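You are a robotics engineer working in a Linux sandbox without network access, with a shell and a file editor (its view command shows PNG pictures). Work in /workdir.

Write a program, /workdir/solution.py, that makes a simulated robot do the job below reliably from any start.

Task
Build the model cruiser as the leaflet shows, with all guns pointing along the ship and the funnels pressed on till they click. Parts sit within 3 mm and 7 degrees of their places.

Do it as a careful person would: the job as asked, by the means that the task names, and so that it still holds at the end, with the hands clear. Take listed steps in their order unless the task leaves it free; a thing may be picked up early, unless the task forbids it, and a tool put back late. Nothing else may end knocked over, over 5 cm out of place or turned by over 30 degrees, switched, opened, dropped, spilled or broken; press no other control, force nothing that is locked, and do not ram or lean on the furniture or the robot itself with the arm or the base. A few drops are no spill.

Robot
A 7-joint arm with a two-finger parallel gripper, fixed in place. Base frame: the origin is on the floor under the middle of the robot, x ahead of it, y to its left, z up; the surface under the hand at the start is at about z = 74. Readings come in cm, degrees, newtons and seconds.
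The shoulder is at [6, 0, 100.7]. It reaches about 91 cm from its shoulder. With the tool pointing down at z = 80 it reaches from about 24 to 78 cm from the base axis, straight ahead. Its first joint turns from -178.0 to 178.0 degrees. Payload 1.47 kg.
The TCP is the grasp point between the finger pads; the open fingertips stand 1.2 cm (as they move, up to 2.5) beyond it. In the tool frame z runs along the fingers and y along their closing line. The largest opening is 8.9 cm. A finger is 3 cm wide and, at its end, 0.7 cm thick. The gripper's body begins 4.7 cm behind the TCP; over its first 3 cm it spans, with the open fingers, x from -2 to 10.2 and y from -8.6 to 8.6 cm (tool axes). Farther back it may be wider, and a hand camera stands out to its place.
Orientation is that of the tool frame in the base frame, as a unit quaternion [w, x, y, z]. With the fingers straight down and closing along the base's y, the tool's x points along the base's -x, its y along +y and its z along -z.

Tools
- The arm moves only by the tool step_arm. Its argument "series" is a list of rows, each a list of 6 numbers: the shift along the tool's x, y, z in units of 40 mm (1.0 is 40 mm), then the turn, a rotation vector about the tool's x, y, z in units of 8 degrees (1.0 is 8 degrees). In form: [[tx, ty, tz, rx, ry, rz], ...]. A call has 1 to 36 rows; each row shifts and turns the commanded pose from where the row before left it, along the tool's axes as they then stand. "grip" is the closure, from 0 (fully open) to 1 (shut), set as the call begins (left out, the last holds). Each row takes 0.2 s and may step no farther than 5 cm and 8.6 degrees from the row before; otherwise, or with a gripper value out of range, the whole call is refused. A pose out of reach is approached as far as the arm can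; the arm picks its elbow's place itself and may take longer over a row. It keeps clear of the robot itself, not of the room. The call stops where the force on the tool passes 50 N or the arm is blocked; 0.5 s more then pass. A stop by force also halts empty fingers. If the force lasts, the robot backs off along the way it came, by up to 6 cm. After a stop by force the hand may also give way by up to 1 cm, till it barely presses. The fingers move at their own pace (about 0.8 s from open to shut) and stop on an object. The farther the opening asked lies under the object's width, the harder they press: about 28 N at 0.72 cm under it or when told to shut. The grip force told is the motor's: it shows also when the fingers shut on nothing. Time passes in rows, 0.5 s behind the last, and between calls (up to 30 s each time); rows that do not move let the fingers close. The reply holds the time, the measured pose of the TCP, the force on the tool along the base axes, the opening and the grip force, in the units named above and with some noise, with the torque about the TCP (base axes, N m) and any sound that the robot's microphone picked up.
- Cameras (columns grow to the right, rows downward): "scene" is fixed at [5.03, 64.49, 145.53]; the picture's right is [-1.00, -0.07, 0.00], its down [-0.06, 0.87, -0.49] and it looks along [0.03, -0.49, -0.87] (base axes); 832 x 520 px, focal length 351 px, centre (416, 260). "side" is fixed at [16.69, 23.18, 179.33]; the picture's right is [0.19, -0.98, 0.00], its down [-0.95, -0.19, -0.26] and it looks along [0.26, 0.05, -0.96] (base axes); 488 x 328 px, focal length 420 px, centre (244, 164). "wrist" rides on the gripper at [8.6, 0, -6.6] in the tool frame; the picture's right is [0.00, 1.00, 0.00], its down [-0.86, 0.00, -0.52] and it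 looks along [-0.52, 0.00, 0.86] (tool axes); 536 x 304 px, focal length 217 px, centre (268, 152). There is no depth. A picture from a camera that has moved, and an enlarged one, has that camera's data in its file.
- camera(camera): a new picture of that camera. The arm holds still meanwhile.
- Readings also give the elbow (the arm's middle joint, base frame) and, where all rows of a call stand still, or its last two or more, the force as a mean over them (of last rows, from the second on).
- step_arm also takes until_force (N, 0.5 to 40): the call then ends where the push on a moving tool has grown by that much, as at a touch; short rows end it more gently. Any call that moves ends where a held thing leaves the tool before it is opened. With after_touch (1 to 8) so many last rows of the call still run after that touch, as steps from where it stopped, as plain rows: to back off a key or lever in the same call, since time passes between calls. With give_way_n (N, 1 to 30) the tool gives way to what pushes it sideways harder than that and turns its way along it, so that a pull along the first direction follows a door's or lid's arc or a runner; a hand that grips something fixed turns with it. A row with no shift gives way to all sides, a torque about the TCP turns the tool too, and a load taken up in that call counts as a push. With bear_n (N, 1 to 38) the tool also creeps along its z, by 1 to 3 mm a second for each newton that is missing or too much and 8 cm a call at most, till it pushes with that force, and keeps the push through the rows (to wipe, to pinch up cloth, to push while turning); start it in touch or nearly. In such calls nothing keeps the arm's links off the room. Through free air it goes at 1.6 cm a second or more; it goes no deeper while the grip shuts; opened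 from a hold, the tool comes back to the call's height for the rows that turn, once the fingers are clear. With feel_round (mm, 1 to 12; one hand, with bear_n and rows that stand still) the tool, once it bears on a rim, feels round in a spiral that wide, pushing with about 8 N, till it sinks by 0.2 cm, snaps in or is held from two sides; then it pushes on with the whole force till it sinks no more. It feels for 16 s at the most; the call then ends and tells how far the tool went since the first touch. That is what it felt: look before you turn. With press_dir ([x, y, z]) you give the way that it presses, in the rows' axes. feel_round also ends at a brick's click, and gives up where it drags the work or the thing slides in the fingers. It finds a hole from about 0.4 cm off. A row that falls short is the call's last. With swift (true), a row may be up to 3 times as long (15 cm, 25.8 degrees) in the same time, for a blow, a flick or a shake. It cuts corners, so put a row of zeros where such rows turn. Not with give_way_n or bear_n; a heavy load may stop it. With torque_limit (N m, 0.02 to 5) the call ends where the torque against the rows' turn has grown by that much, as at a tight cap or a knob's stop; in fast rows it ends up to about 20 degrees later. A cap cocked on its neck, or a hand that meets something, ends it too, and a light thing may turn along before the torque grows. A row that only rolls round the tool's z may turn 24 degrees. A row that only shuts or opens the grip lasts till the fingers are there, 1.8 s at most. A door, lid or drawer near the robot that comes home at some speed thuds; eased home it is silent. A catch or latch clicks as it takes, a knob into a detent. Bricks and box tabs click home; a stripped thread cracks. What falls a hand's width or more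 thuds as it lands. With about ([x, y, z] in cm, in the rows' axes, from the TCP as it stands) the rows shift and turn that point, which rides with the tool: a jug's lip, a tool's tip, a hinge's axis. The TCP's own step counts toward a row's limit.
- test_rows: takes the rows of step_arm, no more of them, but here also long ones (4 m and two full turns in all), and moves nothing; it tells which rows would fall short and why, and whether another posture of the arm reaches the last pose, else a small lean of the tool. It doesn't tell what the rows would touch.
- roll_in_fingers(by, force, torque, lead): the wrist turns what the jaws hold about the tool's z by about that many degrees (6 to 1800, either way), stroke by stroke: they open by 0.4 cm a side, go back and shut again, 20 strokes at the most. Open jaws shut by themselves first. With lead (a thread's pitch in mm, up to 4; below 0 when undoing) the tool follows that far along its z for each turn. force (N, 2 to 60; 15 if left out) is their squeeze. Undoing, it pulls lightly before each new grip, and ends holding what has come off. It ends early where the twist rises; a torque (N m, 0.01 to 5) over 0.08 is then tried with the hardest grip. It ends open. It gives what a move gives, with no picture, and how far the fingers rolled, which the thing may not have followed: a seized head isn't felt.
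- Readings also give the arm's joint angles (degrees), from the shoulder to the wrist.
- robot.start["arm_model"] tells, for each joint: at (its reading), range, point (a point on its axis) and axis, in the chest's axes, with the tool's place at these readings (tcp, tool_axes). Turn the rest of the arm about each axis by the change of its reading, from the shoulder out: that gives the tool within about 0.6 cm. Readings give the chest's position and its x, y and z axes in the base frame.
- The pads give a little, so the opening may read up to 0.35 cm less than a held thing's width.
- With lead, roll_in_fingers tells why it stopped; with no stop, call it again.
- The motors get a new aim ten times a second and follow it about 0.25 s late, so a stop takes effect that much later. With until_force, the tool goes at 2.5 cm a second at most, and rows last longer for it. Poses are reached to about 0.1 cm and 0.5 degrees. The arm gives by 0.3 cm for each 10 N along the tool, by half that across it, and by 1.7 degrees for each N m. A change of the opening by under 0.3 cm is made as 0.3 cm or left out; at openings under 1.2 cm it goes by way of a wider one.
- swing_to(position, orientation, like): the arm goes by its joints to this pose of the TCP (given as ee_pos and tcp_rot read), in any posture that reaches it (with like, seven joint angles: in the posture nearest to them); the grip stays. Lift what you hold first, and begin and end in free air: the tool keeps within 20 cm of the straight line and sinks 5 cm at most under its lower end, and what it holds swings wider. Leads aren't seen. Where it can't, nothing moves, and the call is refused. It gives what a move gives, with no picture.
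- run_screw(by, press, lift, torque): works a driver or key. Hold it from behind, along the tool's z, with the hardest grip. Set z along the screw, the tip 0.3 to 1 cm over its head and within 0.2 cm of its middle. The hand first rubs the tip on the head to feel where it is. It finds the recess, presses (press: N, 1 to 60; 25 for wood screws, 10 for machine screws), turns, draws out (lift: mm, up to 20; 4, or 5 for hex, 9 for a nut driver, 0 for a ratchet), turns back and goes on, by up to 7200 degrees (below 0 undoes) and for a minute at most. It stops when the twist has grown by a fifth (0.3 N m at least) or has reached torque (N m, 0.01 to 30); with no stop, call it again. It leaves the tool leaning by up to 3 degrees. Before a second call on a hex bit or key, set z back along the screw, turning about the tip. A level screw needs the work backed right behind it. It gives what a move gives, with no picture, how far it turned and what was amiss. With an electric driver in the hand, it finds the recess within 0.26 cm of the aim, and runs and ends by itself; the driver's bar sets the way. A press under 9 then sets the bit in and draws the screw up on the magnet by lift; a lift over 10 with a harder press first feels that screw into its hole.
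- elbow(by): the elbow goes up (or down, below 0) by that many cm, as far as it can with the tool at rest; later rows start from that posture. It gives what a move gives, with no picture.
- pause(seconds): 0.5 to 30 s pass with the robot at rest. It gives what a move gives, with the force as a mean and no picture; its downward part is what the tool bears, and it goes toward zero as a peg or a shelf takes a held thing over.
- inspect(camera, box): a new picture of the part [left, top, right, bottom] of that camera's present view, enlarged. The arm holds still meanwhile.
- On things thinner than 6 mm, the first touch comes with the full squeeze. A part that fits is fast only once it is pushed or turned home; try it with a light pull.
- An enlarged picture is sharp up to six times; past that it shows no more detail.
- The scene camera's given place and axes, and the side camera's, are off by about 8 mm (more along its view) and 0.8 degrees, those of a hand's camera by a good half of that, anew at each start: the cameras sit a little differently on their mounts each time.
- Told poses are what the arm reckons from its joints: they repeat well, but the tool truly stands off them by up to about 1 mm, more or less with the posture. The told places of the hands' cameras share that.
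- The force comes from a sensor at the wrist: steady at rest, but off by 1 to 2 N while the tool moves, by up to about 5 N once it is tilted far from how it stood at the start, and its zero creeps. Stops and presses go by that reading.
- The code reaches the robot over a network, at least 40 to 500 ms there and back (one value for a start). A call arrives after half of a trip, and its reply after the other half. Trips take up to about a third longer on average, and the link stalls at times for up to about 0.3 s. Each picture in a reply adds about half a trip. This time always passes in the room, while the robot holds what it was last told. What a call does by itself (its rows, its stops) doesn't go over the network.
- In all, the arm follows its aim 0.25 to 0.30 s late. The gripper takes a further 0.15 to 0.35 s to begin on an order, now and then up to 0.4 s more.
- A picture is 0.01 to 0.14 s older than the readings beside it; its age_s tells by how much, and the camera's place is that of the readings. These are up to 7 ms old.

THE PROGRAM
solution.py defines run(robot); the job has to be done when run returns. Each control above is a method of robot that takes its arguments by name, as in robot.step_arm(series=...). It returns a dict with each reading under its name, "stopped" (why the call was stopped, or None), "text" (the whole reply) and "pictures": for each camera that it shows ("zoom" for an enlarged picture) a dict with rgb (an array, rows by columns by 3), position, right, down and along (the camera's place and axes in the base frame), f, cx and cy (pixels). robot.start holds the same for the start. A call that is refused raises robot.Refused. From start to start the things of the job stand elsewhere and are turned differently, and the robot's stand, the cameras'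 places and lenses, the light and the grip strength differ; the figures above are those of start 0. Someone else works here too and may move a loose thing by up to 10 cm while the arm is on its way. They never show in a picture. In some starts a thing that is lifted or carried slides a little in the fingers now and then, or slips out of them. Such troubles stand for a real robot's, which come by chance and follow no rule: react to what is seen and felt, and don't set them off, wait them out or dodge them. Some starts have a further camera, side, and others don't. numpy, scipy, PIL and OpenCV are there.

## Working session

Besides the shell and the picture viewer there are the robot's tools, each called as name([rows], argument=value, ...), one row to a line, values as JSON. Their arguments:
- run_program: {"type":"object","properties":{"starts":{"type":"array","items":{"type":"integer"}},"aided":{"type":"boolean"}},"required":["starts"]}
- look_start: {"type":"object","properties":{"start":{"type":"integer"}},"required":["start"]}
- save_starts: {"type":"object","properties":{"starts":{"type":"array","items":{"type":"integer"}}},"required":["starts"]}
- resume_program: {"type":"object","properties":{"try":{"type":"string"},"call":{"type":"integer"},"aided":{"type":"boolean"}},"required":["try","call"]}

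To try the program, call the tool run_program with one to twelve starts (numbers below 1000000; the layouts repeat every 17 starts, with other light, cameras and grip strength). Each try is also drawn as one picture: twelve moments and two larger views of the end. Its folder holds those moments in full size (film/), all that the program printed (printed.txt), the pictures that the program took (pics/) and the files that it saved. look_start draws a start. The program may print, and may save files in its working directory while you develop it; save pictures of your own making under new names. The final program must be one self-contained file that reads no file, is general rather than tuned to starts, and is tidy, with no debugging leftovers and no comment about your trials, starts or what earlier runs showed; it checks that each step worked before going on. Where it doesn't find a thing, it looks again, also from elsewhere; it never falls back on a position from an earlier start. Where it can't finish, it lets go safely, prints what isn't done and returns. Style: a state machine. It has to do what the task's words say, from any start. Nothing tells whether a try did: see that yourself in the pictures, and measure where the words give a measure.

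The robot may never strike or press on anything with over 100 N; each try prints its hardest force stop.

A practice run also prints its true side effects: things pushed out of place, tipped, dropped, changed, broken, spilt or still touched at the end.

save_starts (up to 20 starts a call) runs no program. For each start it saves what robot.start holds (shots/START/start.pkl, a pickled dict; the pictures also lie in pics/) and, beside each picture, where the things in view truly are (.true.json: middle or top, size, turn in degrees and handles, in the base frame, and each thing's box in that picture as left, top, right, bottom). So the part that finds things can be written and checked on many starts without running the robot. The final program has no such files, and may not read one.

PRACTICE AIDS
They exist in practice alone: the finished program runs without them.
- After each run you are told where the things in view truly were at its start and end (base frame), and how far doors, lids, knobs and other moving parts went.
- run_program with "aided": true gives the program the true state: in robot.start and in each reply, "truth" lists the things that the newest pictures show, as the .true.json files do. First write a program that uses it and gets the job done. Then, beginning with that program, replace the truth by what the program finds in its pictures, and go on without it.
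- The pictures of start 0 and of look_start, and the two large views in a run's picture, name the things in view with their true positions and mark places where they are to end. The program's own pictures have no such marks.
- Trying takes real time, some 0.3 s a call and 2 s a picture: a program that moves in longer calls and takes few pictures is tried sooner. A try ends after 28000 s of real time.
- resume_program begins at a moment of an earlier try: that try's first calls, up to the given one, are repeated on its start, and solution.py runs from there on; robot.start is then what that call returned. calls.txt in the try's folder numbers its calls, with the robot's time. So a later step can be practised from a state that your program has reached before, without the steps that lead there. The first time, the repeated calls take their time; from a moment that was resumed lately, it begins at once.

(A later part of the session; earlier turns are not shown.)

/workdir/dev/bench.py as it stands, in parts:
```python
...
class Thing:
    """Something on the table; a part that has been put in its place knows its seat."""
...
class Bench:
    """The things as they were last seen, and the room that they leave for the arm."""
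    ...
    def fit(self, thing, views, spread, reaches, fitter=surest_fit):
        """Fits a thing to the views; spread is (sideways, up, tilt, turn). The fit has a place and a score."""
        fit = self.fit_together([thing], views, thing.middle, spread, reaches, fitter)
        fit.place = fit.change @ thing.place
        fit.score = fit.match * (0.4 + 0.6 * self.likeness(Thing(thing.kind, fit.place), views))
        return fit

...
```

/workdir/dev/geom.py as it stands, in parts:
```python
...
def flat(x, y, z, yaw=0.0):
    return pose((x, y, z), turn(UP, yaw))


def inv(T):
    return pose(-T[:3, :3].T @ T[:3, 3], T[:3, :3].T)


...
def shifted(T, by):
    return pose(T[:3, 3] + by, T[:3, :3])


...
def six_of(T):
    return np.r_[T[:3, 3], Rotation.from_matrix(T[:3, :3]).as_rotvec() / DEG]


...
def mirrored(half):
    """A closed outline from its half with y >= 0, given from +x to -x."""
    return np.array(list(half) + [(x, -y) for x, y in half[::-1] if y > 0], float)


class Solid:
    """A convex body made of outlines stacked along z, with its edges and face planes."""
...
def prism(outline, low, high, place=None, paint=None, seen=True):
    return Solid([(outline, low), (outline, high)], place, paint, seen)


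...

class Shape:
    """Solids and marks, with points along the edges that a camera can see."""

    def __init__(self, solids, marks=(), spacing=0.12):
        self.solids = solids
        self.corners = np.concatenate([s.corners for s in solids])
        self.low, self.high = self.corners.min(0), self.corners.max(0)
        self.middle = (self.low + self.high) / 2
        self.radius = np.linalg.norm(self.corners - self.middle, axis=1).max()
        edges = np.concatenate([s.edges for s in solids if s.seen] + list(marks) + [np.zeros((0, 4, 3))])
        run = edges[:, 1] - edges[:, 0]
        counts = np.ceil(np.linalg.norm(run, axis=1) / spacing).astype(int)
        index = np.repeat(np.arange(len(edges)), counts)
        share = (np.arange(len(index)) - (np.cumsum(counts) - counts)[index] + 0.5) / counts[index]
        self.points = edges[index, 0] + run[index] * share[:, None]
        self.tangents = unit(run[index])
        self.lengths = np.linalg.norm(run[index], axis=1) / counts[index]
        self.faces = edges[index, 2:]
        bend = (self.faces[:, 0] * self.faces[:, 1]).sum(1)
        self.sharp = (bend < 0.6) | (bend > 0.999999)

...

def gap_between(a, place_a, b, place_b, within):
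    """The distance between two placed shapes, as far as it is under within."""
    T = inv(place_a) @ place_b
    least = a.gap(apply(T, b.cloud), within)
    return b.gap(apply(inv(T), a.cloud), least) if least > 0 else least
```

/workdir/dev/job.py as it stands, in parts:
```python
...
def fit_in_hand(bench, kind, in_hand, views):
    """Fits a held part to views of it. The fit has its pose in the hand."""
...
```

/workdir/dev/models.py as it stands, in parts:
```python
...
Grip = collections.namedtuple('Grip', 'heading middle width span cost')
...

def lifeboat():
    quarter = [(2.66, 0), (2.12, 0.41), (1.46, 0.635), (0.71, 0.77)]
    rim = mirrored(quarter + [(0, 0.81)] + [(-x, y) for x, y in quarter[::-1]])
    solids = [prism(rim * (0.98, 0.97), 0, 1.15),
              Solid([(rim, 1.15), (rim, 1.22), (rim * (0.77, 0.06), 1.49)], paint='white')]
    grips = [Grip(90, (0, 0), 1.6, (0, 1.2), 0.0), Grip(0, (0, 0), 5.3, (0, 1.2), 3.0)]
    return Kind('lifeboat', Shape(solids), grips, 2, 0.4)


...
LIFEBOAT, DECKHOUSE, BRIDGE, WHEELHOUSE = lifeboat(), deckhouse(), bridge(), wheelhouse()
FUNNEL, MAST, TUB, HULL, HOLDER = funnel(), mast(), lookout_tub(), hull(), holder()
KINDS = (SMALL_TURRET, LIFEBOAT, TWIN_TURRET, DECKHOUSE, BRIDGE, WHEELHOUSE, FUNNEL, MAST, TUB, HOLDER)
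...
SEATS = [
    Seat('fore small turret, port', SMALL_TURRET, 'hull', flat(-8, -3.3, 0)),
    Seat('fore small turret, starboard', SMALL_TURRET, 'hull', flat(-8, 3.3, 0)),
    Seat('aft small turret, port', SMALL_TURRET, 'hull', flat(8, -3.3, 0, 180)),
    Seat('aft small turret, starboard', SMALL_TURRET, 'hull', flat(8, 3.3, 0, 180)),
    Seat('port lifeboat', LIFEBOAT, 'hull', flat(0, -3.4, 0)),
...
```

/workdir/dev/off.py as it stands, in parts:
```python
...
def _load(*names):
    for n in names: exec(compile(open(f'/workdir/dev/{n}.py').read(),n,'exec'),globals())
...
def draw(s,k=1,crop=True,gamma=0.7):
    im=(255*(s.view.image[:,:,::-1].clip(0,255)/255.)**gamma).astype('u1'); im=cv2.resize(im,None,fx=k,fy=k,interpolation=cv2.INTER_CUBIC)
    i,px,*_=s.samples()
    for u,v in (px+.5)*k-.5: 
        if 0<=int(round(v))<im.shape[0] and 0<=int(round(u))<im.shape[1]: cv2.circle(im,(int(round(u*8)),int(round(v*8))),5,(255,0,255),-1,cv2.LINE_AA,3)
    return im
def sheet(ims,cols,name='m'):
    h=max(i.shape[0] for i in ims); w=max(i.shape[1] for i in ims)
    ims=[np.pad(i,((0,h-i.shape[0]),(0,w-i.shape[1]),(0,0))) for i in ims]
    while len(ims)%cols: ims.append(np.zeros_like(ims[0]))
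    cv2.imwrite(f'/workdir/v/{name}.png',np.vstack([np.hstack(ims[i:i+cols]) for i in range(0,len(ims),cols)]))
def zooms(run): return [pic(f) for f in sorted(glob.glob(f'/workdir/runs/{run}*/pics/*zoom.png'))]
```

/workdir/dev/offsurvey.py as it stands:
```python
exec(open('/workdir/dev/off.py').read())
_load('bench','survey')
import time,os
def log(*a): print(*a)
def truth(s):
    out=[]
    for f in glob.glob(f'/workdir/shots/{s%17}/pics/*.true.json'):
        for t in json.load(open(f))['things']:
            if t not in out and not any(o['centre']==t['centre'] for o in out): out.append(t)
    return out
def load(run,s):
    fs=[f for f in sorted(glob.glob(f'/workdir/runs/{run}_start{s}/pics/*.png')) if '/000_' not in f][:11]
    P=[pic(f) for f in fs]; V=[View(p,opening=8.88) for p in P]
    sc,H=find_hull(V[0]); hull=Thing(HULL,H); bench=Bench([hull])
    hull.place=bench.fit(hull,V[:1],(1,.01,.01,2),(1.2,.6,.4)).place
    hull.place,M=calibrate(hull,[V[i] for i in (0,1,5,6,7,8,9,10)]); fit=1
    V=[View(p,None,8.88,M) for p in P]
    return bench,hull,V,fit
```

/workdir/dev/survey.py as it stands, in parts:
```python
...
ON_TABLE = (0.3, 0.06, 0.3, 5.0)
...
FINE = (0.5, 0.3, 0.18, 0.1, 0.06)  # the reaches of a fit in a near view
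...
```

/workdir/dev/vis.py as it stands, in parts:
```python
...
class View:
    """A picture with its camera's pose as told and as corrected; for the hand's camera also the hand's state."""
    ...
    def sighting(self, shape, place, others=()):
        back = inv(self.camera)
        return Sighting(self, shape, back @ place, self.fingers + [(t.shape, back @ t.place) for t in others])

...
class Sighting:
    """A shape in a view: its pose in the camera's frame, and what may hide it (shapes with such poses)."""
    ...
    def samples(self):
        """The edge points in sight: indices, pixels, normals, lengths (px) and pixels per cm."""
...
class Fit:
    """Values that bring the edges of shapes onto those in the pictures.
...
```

View /workdir/v/m.png

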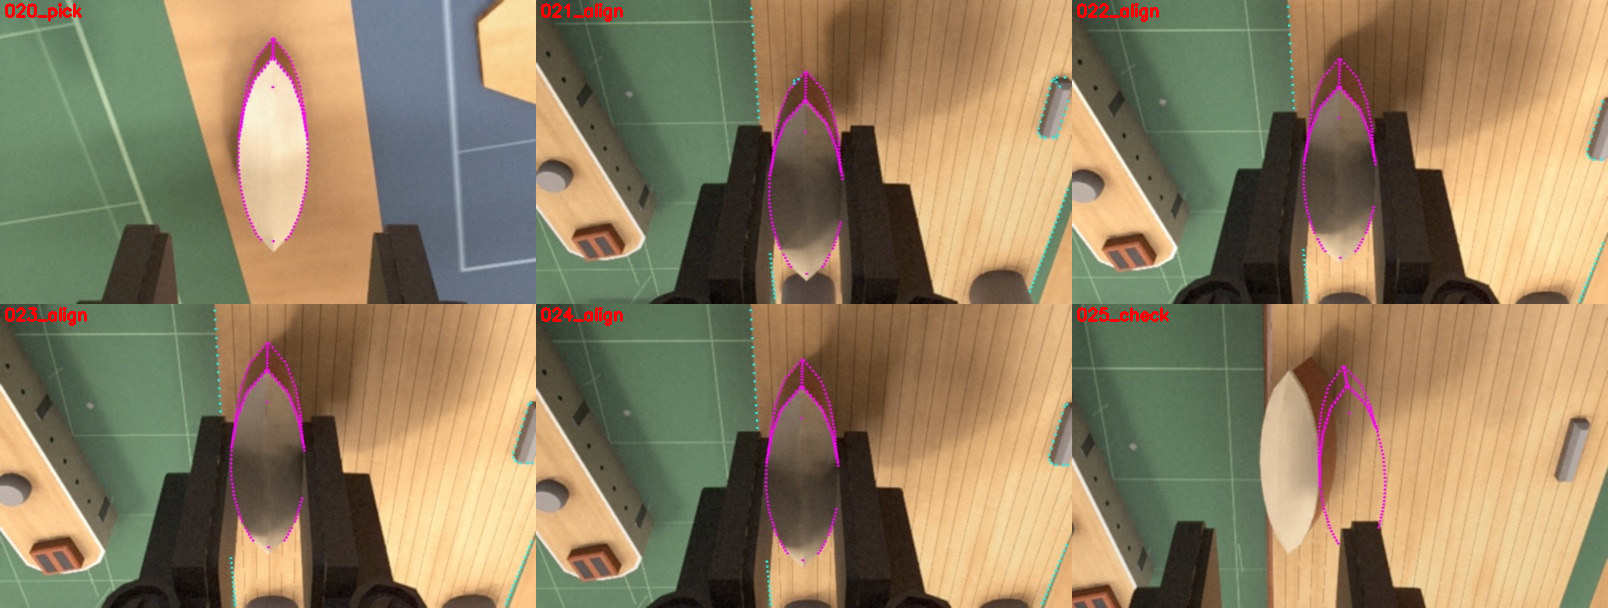

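```bash
cd /workdir && cat dev/measure_parts.py | head -60; ls runs/008*/pics | wc -l; python3 -c "
import pickle;print(pickle.load(open('dev/cal0.pkl','rb')))"
```

```text
exec(open('/workdir/dev/off.py').read())
M,H,e=pickle.load(open('dev/cal0.pkl','rb')); C8=zooms('008'); C4=zooms('004')[6:]; C5=zooms('005'); C7=zooms('007')
def P(x,y,a,off=0): return flat(x+off*np.cos(a*DEG),y+off*np.sin(a*DEG),74.016,a)
def oval(a,b,n):
    t=np.arange(16)*np.pi/8; return np.c_[a*np.sign(np.cos(t))*abs(np.cos(t))**(2/n),b*np.sign(np.sin(t))*abs(np.sin(t))**(2/n)].round(7)
def turret(d,ys):
    S=[prism(oval(d['a'],d['b'],d['n']),0,d['h'])]
    for y in ys:
        g=pose((0,y*d.get('gy',0),d['gz']),turn((0,1,0),-90+d['el']))
        S+=[lathe([(d['r0'],d['a']-.1),(d['r1'],d['l1'])],g,n=12),lathe([(d['r2'],d['l1']),(d['r3'],d['l'])],g,n=12),lathe([(d['cr'],d['h']),(d['cr'],d['h']+d['ch'])],pose((d['cx'],y*d.get('gy',0),0)),n=12)]
    return S,[]
def lens(d,k=1): return mirrored([(d['l'],0),(d['x1'],d['y1']),(d['x2'],d['y2']),(d['x3'],d['y3']),(0,d['w']),(-d['x3'],d['y3']),(-d['x2'],d['y2']),(-d['x1'],d['y1']),(-d['l'],0)])
def boat(d):
    o=lens(d); return [prism(o*(d['kx'],d['ky']),0,d['h']),Solid([(o,d['h']),(o,d['h2']),(o*(d['tx'],.06),d['h3'])])],[]
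def stud(a,b,z,h1,h,c,x=0): return Solid([(rectangle(a,b),z),(rectangle(a,b),z+h1),(rectangle(a-c,b-c),z+h)],pose((x,0,0)))
def bridge(d):
    o=mirrored([(d['xb'],d['w']),(d['xc'],d['w']),(d['xf'],d['wf'])]); i=mirrored([(d['xb']-d['t'],d['w']-d['t']),(d['xc']+.42*d['t'],d['w']-d['t']),(d['xf']+d['t'],d['wf']-.42*d['t'])])
    return [prism(o,0,d['h']),stud(d['sa'],d['sb'],d['h'],d['s1'],d['s2'],d['sc'])],[mark(i,d['h'])]
def wheel(d): return [prism(rectangle(d['a'],d['b']),0,d['h']),prism(rectangle(d['ra'],d['rb']),d['h'],d['h2'])],[]
def tub(d): return [lathe([(d['r0'],0),(d['r'],d['h0']),(d['r'],d['h'])])],[mark(circle(d['ri']),d['h']),mark(circle(d['rh']),d['hf'])]
def funnel(d):
    g=pose((0,0,d['zc']),turn((0,1,0),90))@pose((0,0,-2.5))
    return [lathe([(d['r'],0),(d['r'],d['hb'])],g,n=32),lathe([(d['r2'],d['hb']),(d['r2'],d['h'])],g,n=32)],[mark(circle(d['rb']),0,g,-1),mark(circle(d['ri']),d['h'],g)]
def deck(d):
    a,b=d['xa'],d['xb']; o=mirrored([(b,d['y0']),(b-d['e1'],d['y1']),(b-d['e2'],d['w']),(a+d['e2'],d['w']),(a+d['e1'],d['y1']),(a,d['y0'])])
    S=[prism(o,0,d['h']),stud(d['sa'],d['sb'],d['h'],d['s1'],d['s2'],d['sc'],d['sx']),prism(rectangle(d['ka'],d['kb']),d['h'],d['h']+d['kh'],pose((d['kx'],0,0)))]
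    S+=[lathe([(d['fr'],0),(d['fr'],d['f1']),(d['fr2'],d['f2'])],pose((d[k],0,d['h']))) for k in ('fa','fb','fc')]
    return S,[]
jobs={'small':(lambda d:turret(d,[0]),dict(a=1.1,b=.95,n=2.5,h=1.4,gz=.85,el=2,r0=.26,r1=.23,l1=1.5,r2=.17,r3=.12,l=3.2,cr=.2,ch=.1,cx=.2),P(32.98,23.34,-87.5),C8[20:23]+C4[0::7]),
'twin':(lambda d:turret(d,[-1,1]),dict(a=1.9,b=1.5,n=2.5,h=1.6,gz=.9,gy=.55,el=2,r0=.26,r1=.23,l1=2.3,r2=.17,r3=.12,l=5.2,cr=.2,ch=.1,cx=.2),P(29.17,52.15,128,1.6),C8[32:35]+C4[1::7]),
'boat':(boat,dict(l=2.63,x1=2.1,y1=.39,x2=1.4,y2=.62,x3=.7,y3=.76,w=.8,kx=.98,ky=.97,h=1.15,h2=1.25,h3=1.5,tx=.8),P(15.18,45.5,131),C8[26:29]+C4[2::7]),
'bridge':(bridge,dict(xb=1.6,w=2.6,xc=-.4,xf=-1.9,wf=1.0,t=.13,h=1.6,sa=.4,sb=.7,s1=.35,s2=.5,sc=.1),P(19.7,61,-136,.15),C8[35:38]+C4[3::7]),
'wheel':(wheel,dict(a=1.0,b=1.3,h=1.6,ra=1.06,rb=1.36,h2=1.7),P(24.35,35.05,135),C8[23:26]+C4[4::7]),
'tub':(tub,dict(r0=.75,r=1.08,h0=.25,h=1.3,ri=.96,rh=.235,hf=1.12),P(66.37,12.14,41),C4[5::7]+C8[39:41]),
'funnel':(funnel,dict(zc=1.23,r=1.2,hb=4.45,r2=1.23,h=5.5,rb=.75,ri=1.05),P(40.85,18.05,152),C8[29:32]+C5[22:25]),
'deck':(deck,dict(xa=-11.15,xb=11.15,y0=.45,y1=1.2,e1=.35,e2=1.0,w=1.95,h=2.2,sa=.7,sb=.8,s1=.25,s2=.4,sc=.1,sx=-8.6,ka=.8,kb=.9,kh=.45,kx=9.6,fr=.7,f1=.45,f2=.6,fr2=.56,fa=-3.5,fb=1.0,fc=5.5),P(37.45,35.05,-31),C5[13:19])}
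ims=[]
for name in sys.argv[1:]:
    build,d0,T0,C=jobs[name]; V=[View(c) for c in C]; keys=list(d0); cnt=Shape(*build(d0)).counts; cache={}
    def model(p):
        k=tuple(p[4:4+len(keys)])
        if k not in cache: cache[k]=Shape(*build({n:d0[n]+v for n,v in zip(keys,k)}),counts=cnt)
        T=T0@flat(*p[:4]); e=p[4+len(keys):].reshape(-1,3)
        return [Sighting(v,cache[k],inv(shifted(v.told,e[i])@M)@T) for i,v in enumerate(V)]
    F0=Fit(model,[.3,.3,.015,3]+[.002]*len(keys)+[.002]*(3*len(V)),[.5,.3,.15,.08,.05])
    F=Fit(model,[.3,.3,.015,3]+[{'n':.5,'el':3,'xa':.02}.get(k,.12) for k in keys]+[.02]*(3*len(V)),[.06,.05,.04,.04,.04,.04],F0.values); p=F.values
    print(name,six_of(T0@flat(*p[:4])),round(F.match,2),{n:round(float(d0[n]+v),3) for n,v in zip(keys,p[4:])})
    S=model(p); ims+=[draw(S[i])[:,68:468] for i in (0,2)]
sheet(ims[::2][:1]+ims[8:14:1]+ims[7:8],4)
108
(array([[ 0.99997401,  0.00225783,  0.00684727,  0.1506039 ],
       [-0.00226744,  0.99999645,  0.00139687,  0.07870927],
       [-0.0068441 , -0.00141236,  0.99997558,  0.31453505],
       [ 0.        ,  0.        ,  0.        ,  1.        ]]), array([[ 7.02820726e-01,  7.11367013e-01, -5.16752023e-07,
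         4.73188743e+01],
       [-7.11367013e-01,  7.02820726e-01, -5.17687701e-07,
         4.66667640e+01],
       [-5.08192168e-09,  7.31441989e-07,  1.00000000e+00,
         8.10159859e+01],
       [ 0.00000000e+00,  0.00000000e+00,  0.00000000e+00,
         1.00000000e+00]]), array([[ 8.69501190e-04, -7.73766102e-03, -5.30186706e-03],
       [-4.90401824e-03,  4.69774971e-03, -5.92115402e-03],
       [-1.81943987e-02,  1.06938109e-03,  4.68597519e-03],
       [ 1.37615381e-02,  3.88220318e-03,  6.77652499e-03],
       [ 9.62162877e-03, -1.21046097e-02,  3.37834895e-03],
       [ 2.05886339e-03, -3.05987602e-03,  1.07774593e-02],
       [ 3.02187071e-03, -1.04925679e-03, -1.36092205e-02],
       [-9.22403134e-03,  3.78598778e-04, -2.30659825e-03],
       [ 3.70457251e-03,  9.38297098e-04, -1.01908674e-02],
       [ 1.61042502e-02, -1.89435751e-02, -2.04133916e-02],
       [ 4.61396586e-02, -2.82163844e-02, -3.10329380e-02],
       [ 2.34120656e-02,  2.13460701e-02,  2.24806838e-03],
       [-1.03421205e-02, -1.31542057e-02,  1.54600463e-03],
       [ 2.10006601e-02, -1.83283966e-02,  2.59012926e-03],
       [-7.76294074e-03,  3.44549000e-02,  1.47326216e-02],
       [ 1.05856690e-03,  1.17388789e-02, -1.19247038e-02],
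       [-2.31181648e-02,  7.69325207e-03, -3.05748106e-02],
       [-2.26936711e-02,  1.69110352e-02, -2.07554898e-02],
       [-1.23599968e-02,  1.53765542e-02, -1.35693913e-02],
       [ 1.00362836e-02,  5.18861096e-03,  3.24627634e-03],
       [-4.21810868e-03, -1.65576958e-02,  2.25630471e-03],
       [-4.19550198e-02,  1.34768146e-02,  7.97605013e-03],
       [-1.56935374e-06, -2.06561988e-02,  1.30933728e-02],
       [-1.57712511e-03, -1.90616561e-03,  5.10769408e-03],
       [-3.51483989e-03, -2.47976506e-02,  1.76970093e-02],
       [ 5.86692435e-03, -2.71381751e-02, -2.82724243e-03],
       [-6.03190281e-03, -3.89814518e-02,  1.52587048e-02],
       [ 1.22795746e-02, -7.40117859e-03,  1.58982879e-02],
       [-8.99290214e-03,  2.36088658e-02, -2.20413315e-02],
       [ 1.45478663e-02,  5.06273776e-04,  2.41093709e-02],
       [ 2.43827924e-02,  2.79800873e-02,  1.61730718e-02],
       [-1.72375641e-02,  3.28177108e-02,  1.39318599e-02],
       [-1.55416069e-02,  1.78670113e-02,  9.20439212e-03]]))
```

```bash
cd /workdir && cat > /tmp/t13.py <<'E'
exec(open('/workdir/dev/offsurvey.py').read())
M,H,e=pickle.load(open('dev/cal0.pkl','rb')); C8=zooms('008'); C4=zooms('004')[6:]
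C=C8[26:29]+C4[2::7]
V=[View(c,mount=M) for c in C]
t=Thing(LIFEBOAT,flat(15.18,45.5,74.016,131)); f=Bench().fit(t,V,ON_TABLE,FINE); print(f.match,f.values)
ims=[]
for v in V:
    s=v.sighting(t.shape,f.place); px=s.samples()[1]; lo=(px.min(0)-15).clip(0).astype(int); hi=(px.max(0)+15).astype(int)
    k=2; im=draw(s,k); ims.append(cv2.resize(im[lo[1]*k:hi[1]*k,lo[0]*k:hi[0]*k],None,fx=1,fy=1)); print(v.camera[:3,3]-t.middle)
sheet(ims,3)
E
python3 /tmp/t13.py
```

```text
0.7845989273705867 [-0.023 -0.037 -0.056 -0.038  0.099 -0.439]
[-0.028  1.026 19.649]
[-7.159  0.197 18.315]
[-15.236 -12.045   9.757]
[-10.505   6.282  20.241]
[ 6.187 10.406 20.3  ]
[10.465 -6.345 20.241]
```

View /workdir/v/m.png

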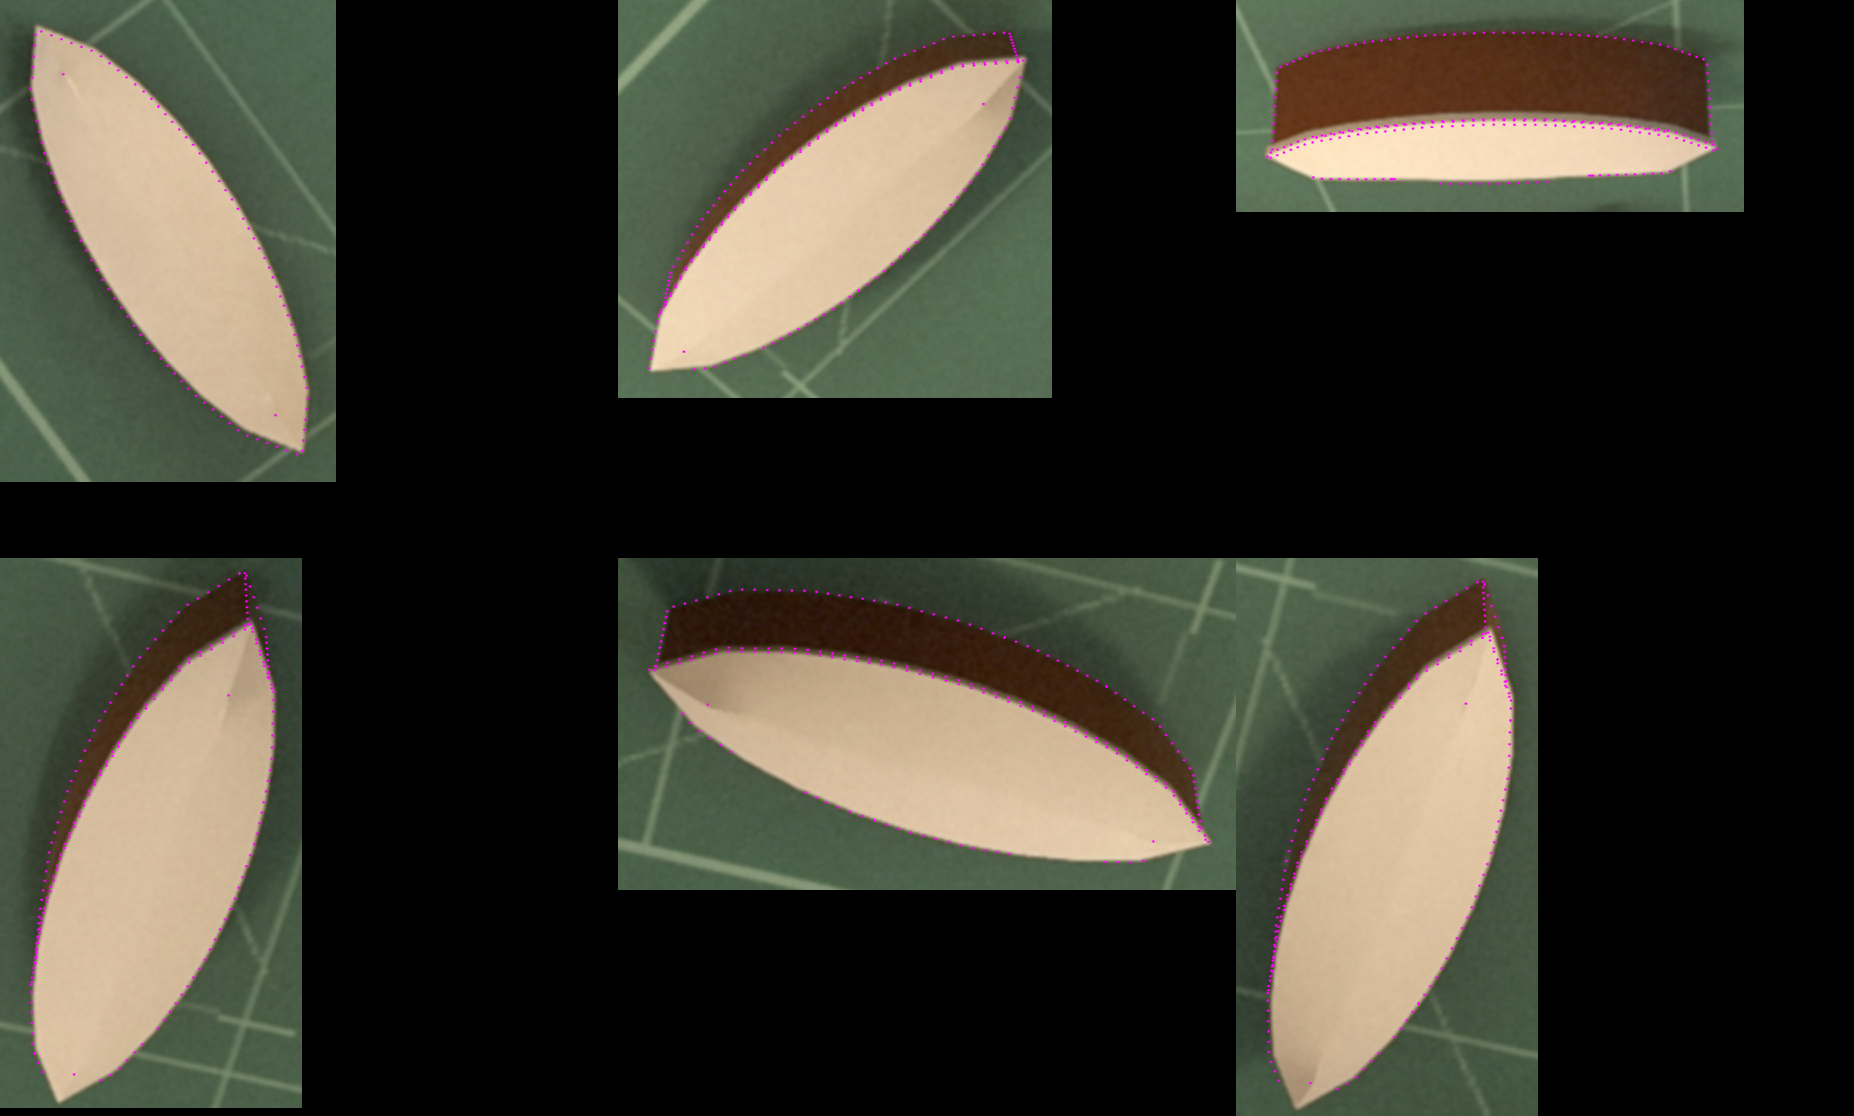

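```bash
cd /workdir && python3 - <<'E'
import json,glob
seen=set()
for f in glob.glob('shots/0/pics/*.true.json'):
    for t in json.load(open(f))['things']:
        if t['name'] not in seen: seen.add(t['name']); print({k:v for k,v in t.items() if k!='box'})
E
cat > dev/remeasure.py <<'E'
exec(open('/workdir/dev/offsurvey.py').read())
import inspect as _i
src=open('/workdir/dev/geom.py').read(); a=src.index('class Shape'); b=src.index('def gap_between')
exec(src[a:b].replace('class Shape','class FixedShape').replace('spacing=0.12','spacing=0.12, fixed=None').replace("        index = np.repeat","        counts = self.counts = counts if fixed is None else fixed\n        index = np.repeat"))
M,H,e=pickle.load(open('/workdir/dev/cal0.pkl','rb')); C8=zooms('008'); C4=zooms('004')[6:]; C5=zooms('005'); C7=zooms('007')
def measure(build,d0,T0,C,sp={}):
    V=[View(c) for c in C]; keys=list(d0); cnt=FixedShape(*build(d0)).counts; cache={}
    def model(p):
        k=tuple(p[4:4+len(keys)])
        if k not in cache: cache[k]=FixedShape(*build({n:d0[n]+v for n,v in zip(keys,k)}),fixed=cnt)
        T=T0@flat(*p[:4]); e=p[4+len(keys):].reshape(-1,3)
        return [Sighting(v,cache[k],inv(shifted(v.told,e[i])@M)@T) for i,v in enumerate(V)]
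    F0=Fit(model,[.3,.3,.015,3]+[.002]*len(keys)+[.02]*(3*len(V)),[.5,.3,.15,.08,.05])
    F=Fit(model,[.3,.3,.015,3]+[sp.get(k,.12) for k in keys]+[.03]*(3*len(V)),[.05,.04,.03,.03,.03,.03],F0.values); p=F.values
    print(six_of(T0@flat(*p[:4])),round(F.match,2),{n:round(float(d0[n]+v),3) for n,v in zip(keys,p[4:])})
    ims=[]
    for s in model(p):
        px=s.samples()[1]; lo=(px.min(0)-15).clip(0).astype(int); hi=(px.max(0)+15).astype(int); ims.append(draw(s,2)[lo[1]*2:hi[1]*2,lo[0]*2:hi[0]*2])
    return ims
E
cat > /tmp/t14.py <<'E'
exec(open('/workdir/dev/remeasure.py').read())
def lens(d): return mirrored([(d['l'],0),(d['x1'],d['y1']),(d['x2'],d['y2']),(d['x3'],d['y3']),(0,d['w']),(-d['x3'],d['y3']),(-d['x2'],d['y2']),(-d['x1'],d['y1']),(-d['l'],0)])
def boat(d):
    o=lens(d); return [prism(o*(d['kx'],d['ky']),0,d['h']),Solid([(o,d['h']),(o,d['h2']),(o*(d['tx'],.06),d['h3'])])],[]
ims=measure(boat,dict(l=2.68,x1=2.12,y1=.41,x2=1.46,y2=.635,x3=.71,y3=.77,w=.81,kx=.97,ky=.97,h=1.0,h2=1.12,h3=1.45,tx=.77),flat(15.16,45.46,74.016,130.6),C8[26:29]+C4[2::7],dict(x1=.02,x2=.02,x3=.02))
sheet(ims[1:5],2)
E
python3 /tmp/t14.py
```

```text
{'name': 'cruiser hull', 'centre': [47.2, 46.6, 78.3], 'size': [50.0, 10.0, 8.6], 'yaw': -45.0, 'tilt': 0, 'foot_top_z': [74.0, 82.6]}
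{'name': 'small turret', 'centre': [23.2, 65.5, 74.7], 'size': [4.3, 1.9, 1.5], 'yaw': -143.0, 'tilt': 0, 'foot_top_z': [74.0, 75.5]}
{'name': 'twin turret', 'centre': [29.1, 52.1, 74.8], 'size': [7.1, 3.0, 1.7], 'yaw': 128.0, 'tilt': 0, 'foot_top_z': [74.0, 75.7]}
{'name': 'lifeboat', 'centre': [15.1, 45.4, 74.7], 'size': [5.3, 1.6, 1.5], 'yaw': 131.0, 'tilt': 0, 'foot_top_z': [74.0, 75.5]}
{'name': 'deckhouse', 'centre': [37.4, 35.0, 75.4], 'size': [22.3, 3.9, 2.8], 'yaw': -31.0, 'tilt': 0, 'foot_top_z': [74.0, 76.8]}
{'name': 'bridge', 'centre': [19.7, 61.0, 75.0], 'size': [3.5, 5.2, 2.1], 'yaw': -136.0, 'tilt': 0, 'foot_top_z': [74.0, 76.1]}
{'name': 'wheelhouse', 'centre': [24.3, 35.0, 74.9], 'size': [2.1, 2.7, 1.7], 'yaw': 135.0, 'tilt': 0, 'foot_top_z': [74.0, 75.7]}
{'name': 'mast', 'centre': [50.8, 20.2, 80.5], 'size': [0.7, 0.7, 12.2], 'yaw': -44.0, 'tilt': 0, 'foot_top_z': [74.4, 86.6]}
{'name': 'lookout tub', 'centre': [66.3, 12.1, 74.6], 'size': [2.2, 2.2, 1.3], 'yaw': 41.0, 'tilt': 0, 'foot_top_z': [74.0, 75.3]}
[ 15.157  45.467  74.012   0.      0.    130.7  ] 0.93 {'l': 2.65, 'x1': 2.131, 'y1': 0.408, 'x2': 1.464, 'y2': 0.635, 'x3': 0.711, 'y3': 0.772, 'w': 0.811, 'kx': 0.987, 'ky': 1.003, 'h': 1.083, 'h2': 1.086, 'h3': 1.518, 'tx': 0.75}
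```

View /workdir/v/m.png

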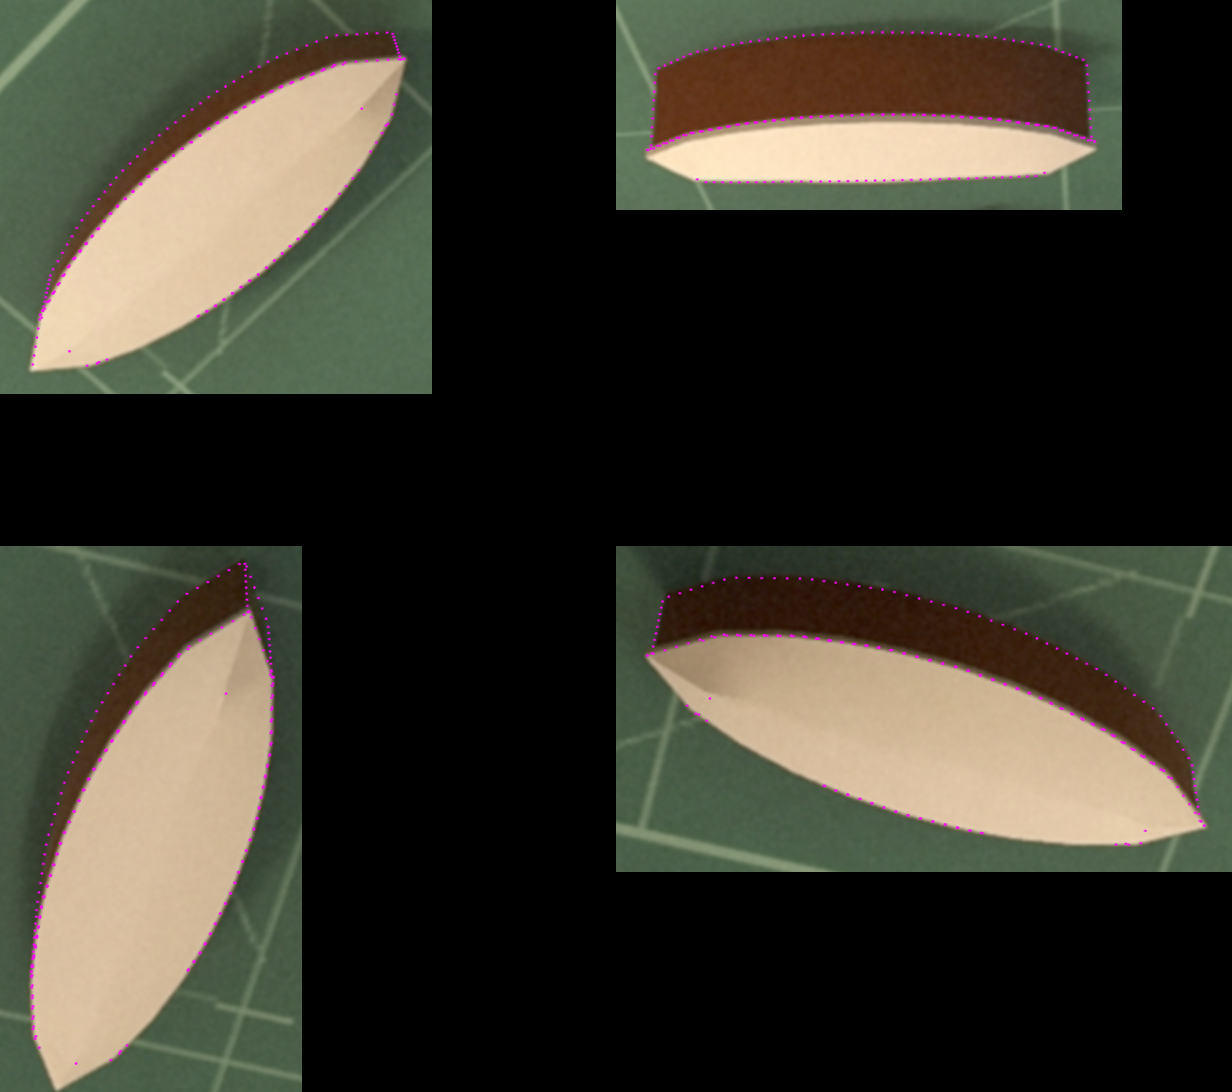

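```bash
cd /workdir && cat > dev/replay.py <<'E'
exec(open('/workdir/dev/offsurvey.py').read())
_load('arm','plan','job')
BYNAME={k.name:k for k in KINDS+(HULL,)}
def undump(run,n):
    f=glob.glob(f'/workdir/runs/{run}/d{n:03d}_*.pkl')[0]; d=pickle.load(open(f,'rb')); V=[]
    for tool,fl,centre,opening,png in d['views']:
        V.append(View(dict(rgb=cv2.imdecode(png,1),f=fl,cx=centre[0]+.5,cy=centre[1]+.5,right=(1,0,0),down=(0,1,0),along=(0,0,1),position=(0,0,0)),tool,opening,d['mount']))
    T=[]
    for name,place,seat in d['things']:
        t=Thing(BYNAME[name],place); t.seat=next((s for s in SEATS if s.name==seat),None); T.append(t)
    d['bench']=Bench(T,d['white']); d['V']=V; d['seat']=next((s for s in SEATS if s.name==d['seat']),None); d['name']=f.split('_')[-1][:-4]
    return d
def dumps(run):
    for f in sorted(glob.glob(f'/workdir/runs/{run}/d*.pkl')):
        yield int(f.split('/')[-1][1:4]), f.split('_')[-1][:-4]
E
python3 - <<'E'
s=open('/workdir/dev/models.py').read()
a=s.index('def lifeboat'); b=s.index("    grips = [Grip(90, (0, 0), 1.6")
s=s[:a]+'''def lifeboat():
    quarter = [(2.66, 0), (2.13, 0.4), (1.46, 0.625), (0.71, 0.758)]
    rim = mirrored(quarter + [(0, 0.795)] + [(-x, y) for x, y in quarter[::-1]])
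    solids = [prism(rim * (0.98, 0.985), 0, 1.08),
              Solid([(rim * (0.99, 1), 1.08), (rim, 1.19), (rim * (0.76, 0.06), 1.5)], paint='white')]
'''+s[b:]
open('/workdir/dev/models.py','w').write(s)
E
cat > /tmp/t15.py <<'E'
exec(open('/workdir/dev/replay.py').read())
ims=[]
for run in ('019_start0','019_start26'):
    for n,name in dumps(run):
        d=undump(run,n)
        if d['seat'].kind is LIFEBOAT and name=='align':
            f=fit_in_hand(d['bench'],LIFEBOAT,d['in_hand'],d['V']); print(run,n,d['seat'].name,round(f.match,2),f.values,f.in_hand[:3,3])
            v=d['V'][0]; ims.append(draw(v.sighting(LIFEBOAT.shape,v.tool@f.in_hand),2)[:,330:750])
sheet(ims[::3][:4],4)
E
python3 /tmp/t15.py
```

```text
019_start0 13 port lifeboat 0.77 [-0.051  0.036  0.015  0.082 -0.905 -0.001] [0.022 0.035 2.795]
019_start0 14 port lifeboat 0.72 [ 0.054  0.001 -0.079  0.031  0.053  0.051] [0.018 0.035 2.802]
019_start0 16 port lifeboat 0.8 [ 0.538  0.006 -0.059  0.113  0.729 -0.035] [0.509 0.037 2.832]
019_start0 17 port lifeboat 0.79 [ 0.093  0.003 -0.133  0.039  0.69   0.073] [0.56  0.038 2.781]
019_start0 19 starboard lifeboat 0.83 [-0.002  0.034  0.053  0.323 -0.946 -0.062] [0.058 0.028 2.809]
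019_start0 20 starboard lifeboat 0.84 [ 0.018  0.004 -0.052 -0.072 -0.066 -0.018] [0.006 0.033 2.855]
019_start0 21 starboard lifeboat 0.81 [ 0.06   0.    -0.096  0.17   0.468  0.044] [0.002 0.028 2.861]
019_start0 23 starboard lifeboat 0.81 [ 0.072  0.001 -0.106  0.003  0.436  0.077] [0.002 0.026 2.863]
019_start26 13 port lifeboat 0.76 [-0.034 -0.012  0.025  0.267 -1.428 -0.18 ] [-0.076 -0.017  2.807]
019_start26 14 port lifeboat 0.72 [ 0.029 -0.    -0.052  0.048  0.082  0.088] [-0.119 -0.016  2.852]
019_start26 16 port lifeboat 0.69 [ 0.048 -0.001 -0.079  0.084  0.218  0.029] [-0.148 -0.017  2.876]
019_start26 18 starboard lifeboat 0.81 [-0.047 -0.018  0.083 -0.057 -1.235 -0.335] [-1.435 -0.009  2.874]
019_start26 19 starboard lifeboat 0.77 [ 0.045 -0.003 -0.064 -0.3    0.016 -0.077] [-1.445 -0.002  2.881]
```

View /workdir/v/m.png

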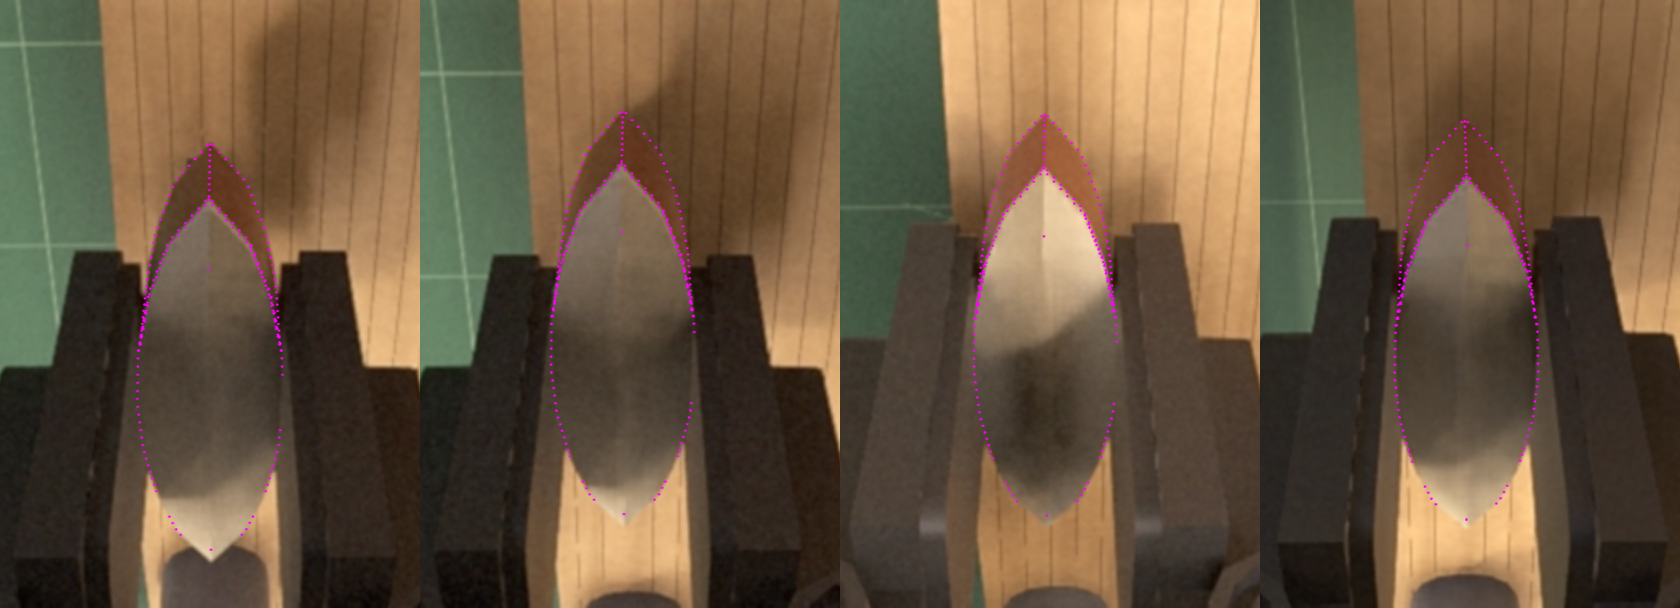

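```bash
cd /workdir && awk '/PLAN mast cost 0.2/{p=1} /PLAN lookout tub cost 0.7/{p=0} p' runs/019_start26/log.txt | cut -c8-150 | grep -v -E "dump|STATE"
```

```text
PLAN mast cost 0.2 w 0.7/2.4 lean 2 0 str 53.4 56.0 tw 23 -95 tilt 0.0 pad [ 0.  -0.   8.7] at [61.97 20.47 80.59] True
   . [62.07 20.43 88.32] w 1.48 0.2 F [ 0.  -0.2  0.4] j [ 45.  34. -32.  89.  18.  64.  12.]  
   . [62.1  20.43 88.34] w 2.41 0.0 F [-0.1 -0.2  0.6] j [ 45.  34. -32.  89.  18.  64.  12.]  
   . [62.1  20.43 88.34] w 2.41 0.1 F [ 0.  -0.2  0.6] j [ 45.  34. -32.  89.  18.  64.  12.]  
SEEN 0.675 0.894 [-0.26 -0.16  0.01  0.83 -0.21 -0.  ]
   kept 39
   . [61.89 20.4  85.8 ] w 2.41 0.0 F [-0.2 -0.4  0.5] j [ 44.  35. -30.  91.  20.  61.  10.]  
   . [61.75 20.29 83.32] w 2.41 0.0 F [-0.1 -0.2  0.2] j [ 45.  37. -31.  94.  22.  57.   9.]  
   . [61.76 20.29 83.34] w 0.67 28.1 F [-0.2 -0.4  0.6] j [ 45.  37. -31.  94.  22.  57.   9.]  
GRIP 0.67 0.69 [ 0.03 -0.02  0.1 ]
   . [61.77 20.23 86.8 ] w 0.67 27.9 F [ 0.  -0.2  0.3] j [ 45.  34. -32.  92.  20.  61.  11.]  
   . [53.43 39.64 93.02] w 0.67 27.4 F [-0.3 -0.5  0.5] j [ 45.  31.  -6.  81.   3.  68. -98.]  
   . [53.42 39.62 93.03] w 0.67 27.5 F [-0.1 -0.4  0.5] j [ 45.  31.  -6.  81.   3.  68. -98.]  
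HELD 0.809 [-0.01 -0.02  0.07 -0.07  0.79  0.02] [0.07 0.01 0.07 0.08 0.43 1.99]
SHIP 0.87 [-0.02  0.01 -0.03  0.1   0.08  0.11] [0.01 0.01 0.01 0.1  0.1  0.04]
BASE 0.921 [ 0.   -0.   -0.    0.06 -0.01 -0.1 ] [0.01 0.01 0.01 0.11 0.11 0.05]
   kept 40
ERROR 0.087 [-0.03  0.08  1.05  0.46 -0.2   0.32]
   . [53.51 39.64 92.02] w 0.67 27.5 F [ 0.  -0.2  0.4] j [ 45.  32.  -7.  82.   3.  67. -97.]  
   . [53.48 39.65 92.  ] w 0.67 27.7 F [-0.1 -0.2  0.3] j [ 45.  32.  -7.  82.   3.  67. -97.]  
HELD 0.806 [ 0.    0.    0.02  0.01 -0.1  -0.04] [0.07 0.01 0.07 0.08 0.43 1.99]
SHIP 0.879 [-0.01 -0.02 -0.04  0.1   0.1   0.16] [0.01 0.01 0.01 0.09 0.09 0.04]
BASE 0.916 [ 0.   -0.    0.    0.04  0.01 -0.12] [0.01 0.01 0.01 0.11 0.11 0.05]
   kept 41
ERROR 0.005 [ 0.    0.    0.01 -0.15  0.06 -0.2 ]
   . [53.47 39.66 91.99] w 0.67 27.9 F [-0.2 -0.3  0.4] j [ 45.  32.  -7.  82.   3.  67. -97.]  
LEFT [-0.01  0.02  0.  ]
   . [53.49 39.71 89.95] w 0.67 27.6 F [-0.1 -0.2  1.1] j [ 45.  32.  -6.  84.   3.  64. -97.] stopped in row 24: the force on the tool changed
DOWN 0.062 [-0.1 -0.2  1.1] True 
   . [53.49 39.71 89.94] w 1.48 0.0 F [ 0.  -0.2  0.4] j [ 45.  32.  -6.  84.   3.  64. -97.]  
   . [53.42 39.66 94.95] w 1.48 0.0 F [ 0.1 -0.5  0.2] j [ 44.  30.  -6.  78.   2.  71. -96.]  
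   . [53.42 39.67 94.97] w 1.48 0.0 F [ 0.  -0.4  0.2] j [ 44.  30.  -6.  78.   2.  71. -96.]  
SHIP 0.84 [-0.02 -0.   -0.01  0.05  0.04  0.18] [0.01 0.01 0.02 0.12 0.12 0.05]
BASE 0.916 [ 0.01  0.    0.01  0.03  0.04 -0.07] [0.01 0.01 0.02 0.13 0.13 0.07]
CHECK aft mast 0.718 0.887 [-0.19  0.01 -0.14 -0.58 -2.69  0.38] [0.24 2.75]
   kept 42
```

```bash
cd /workdir && dev/ks 019_start26 3 39-42 46-48
```

```text
(no output)
```

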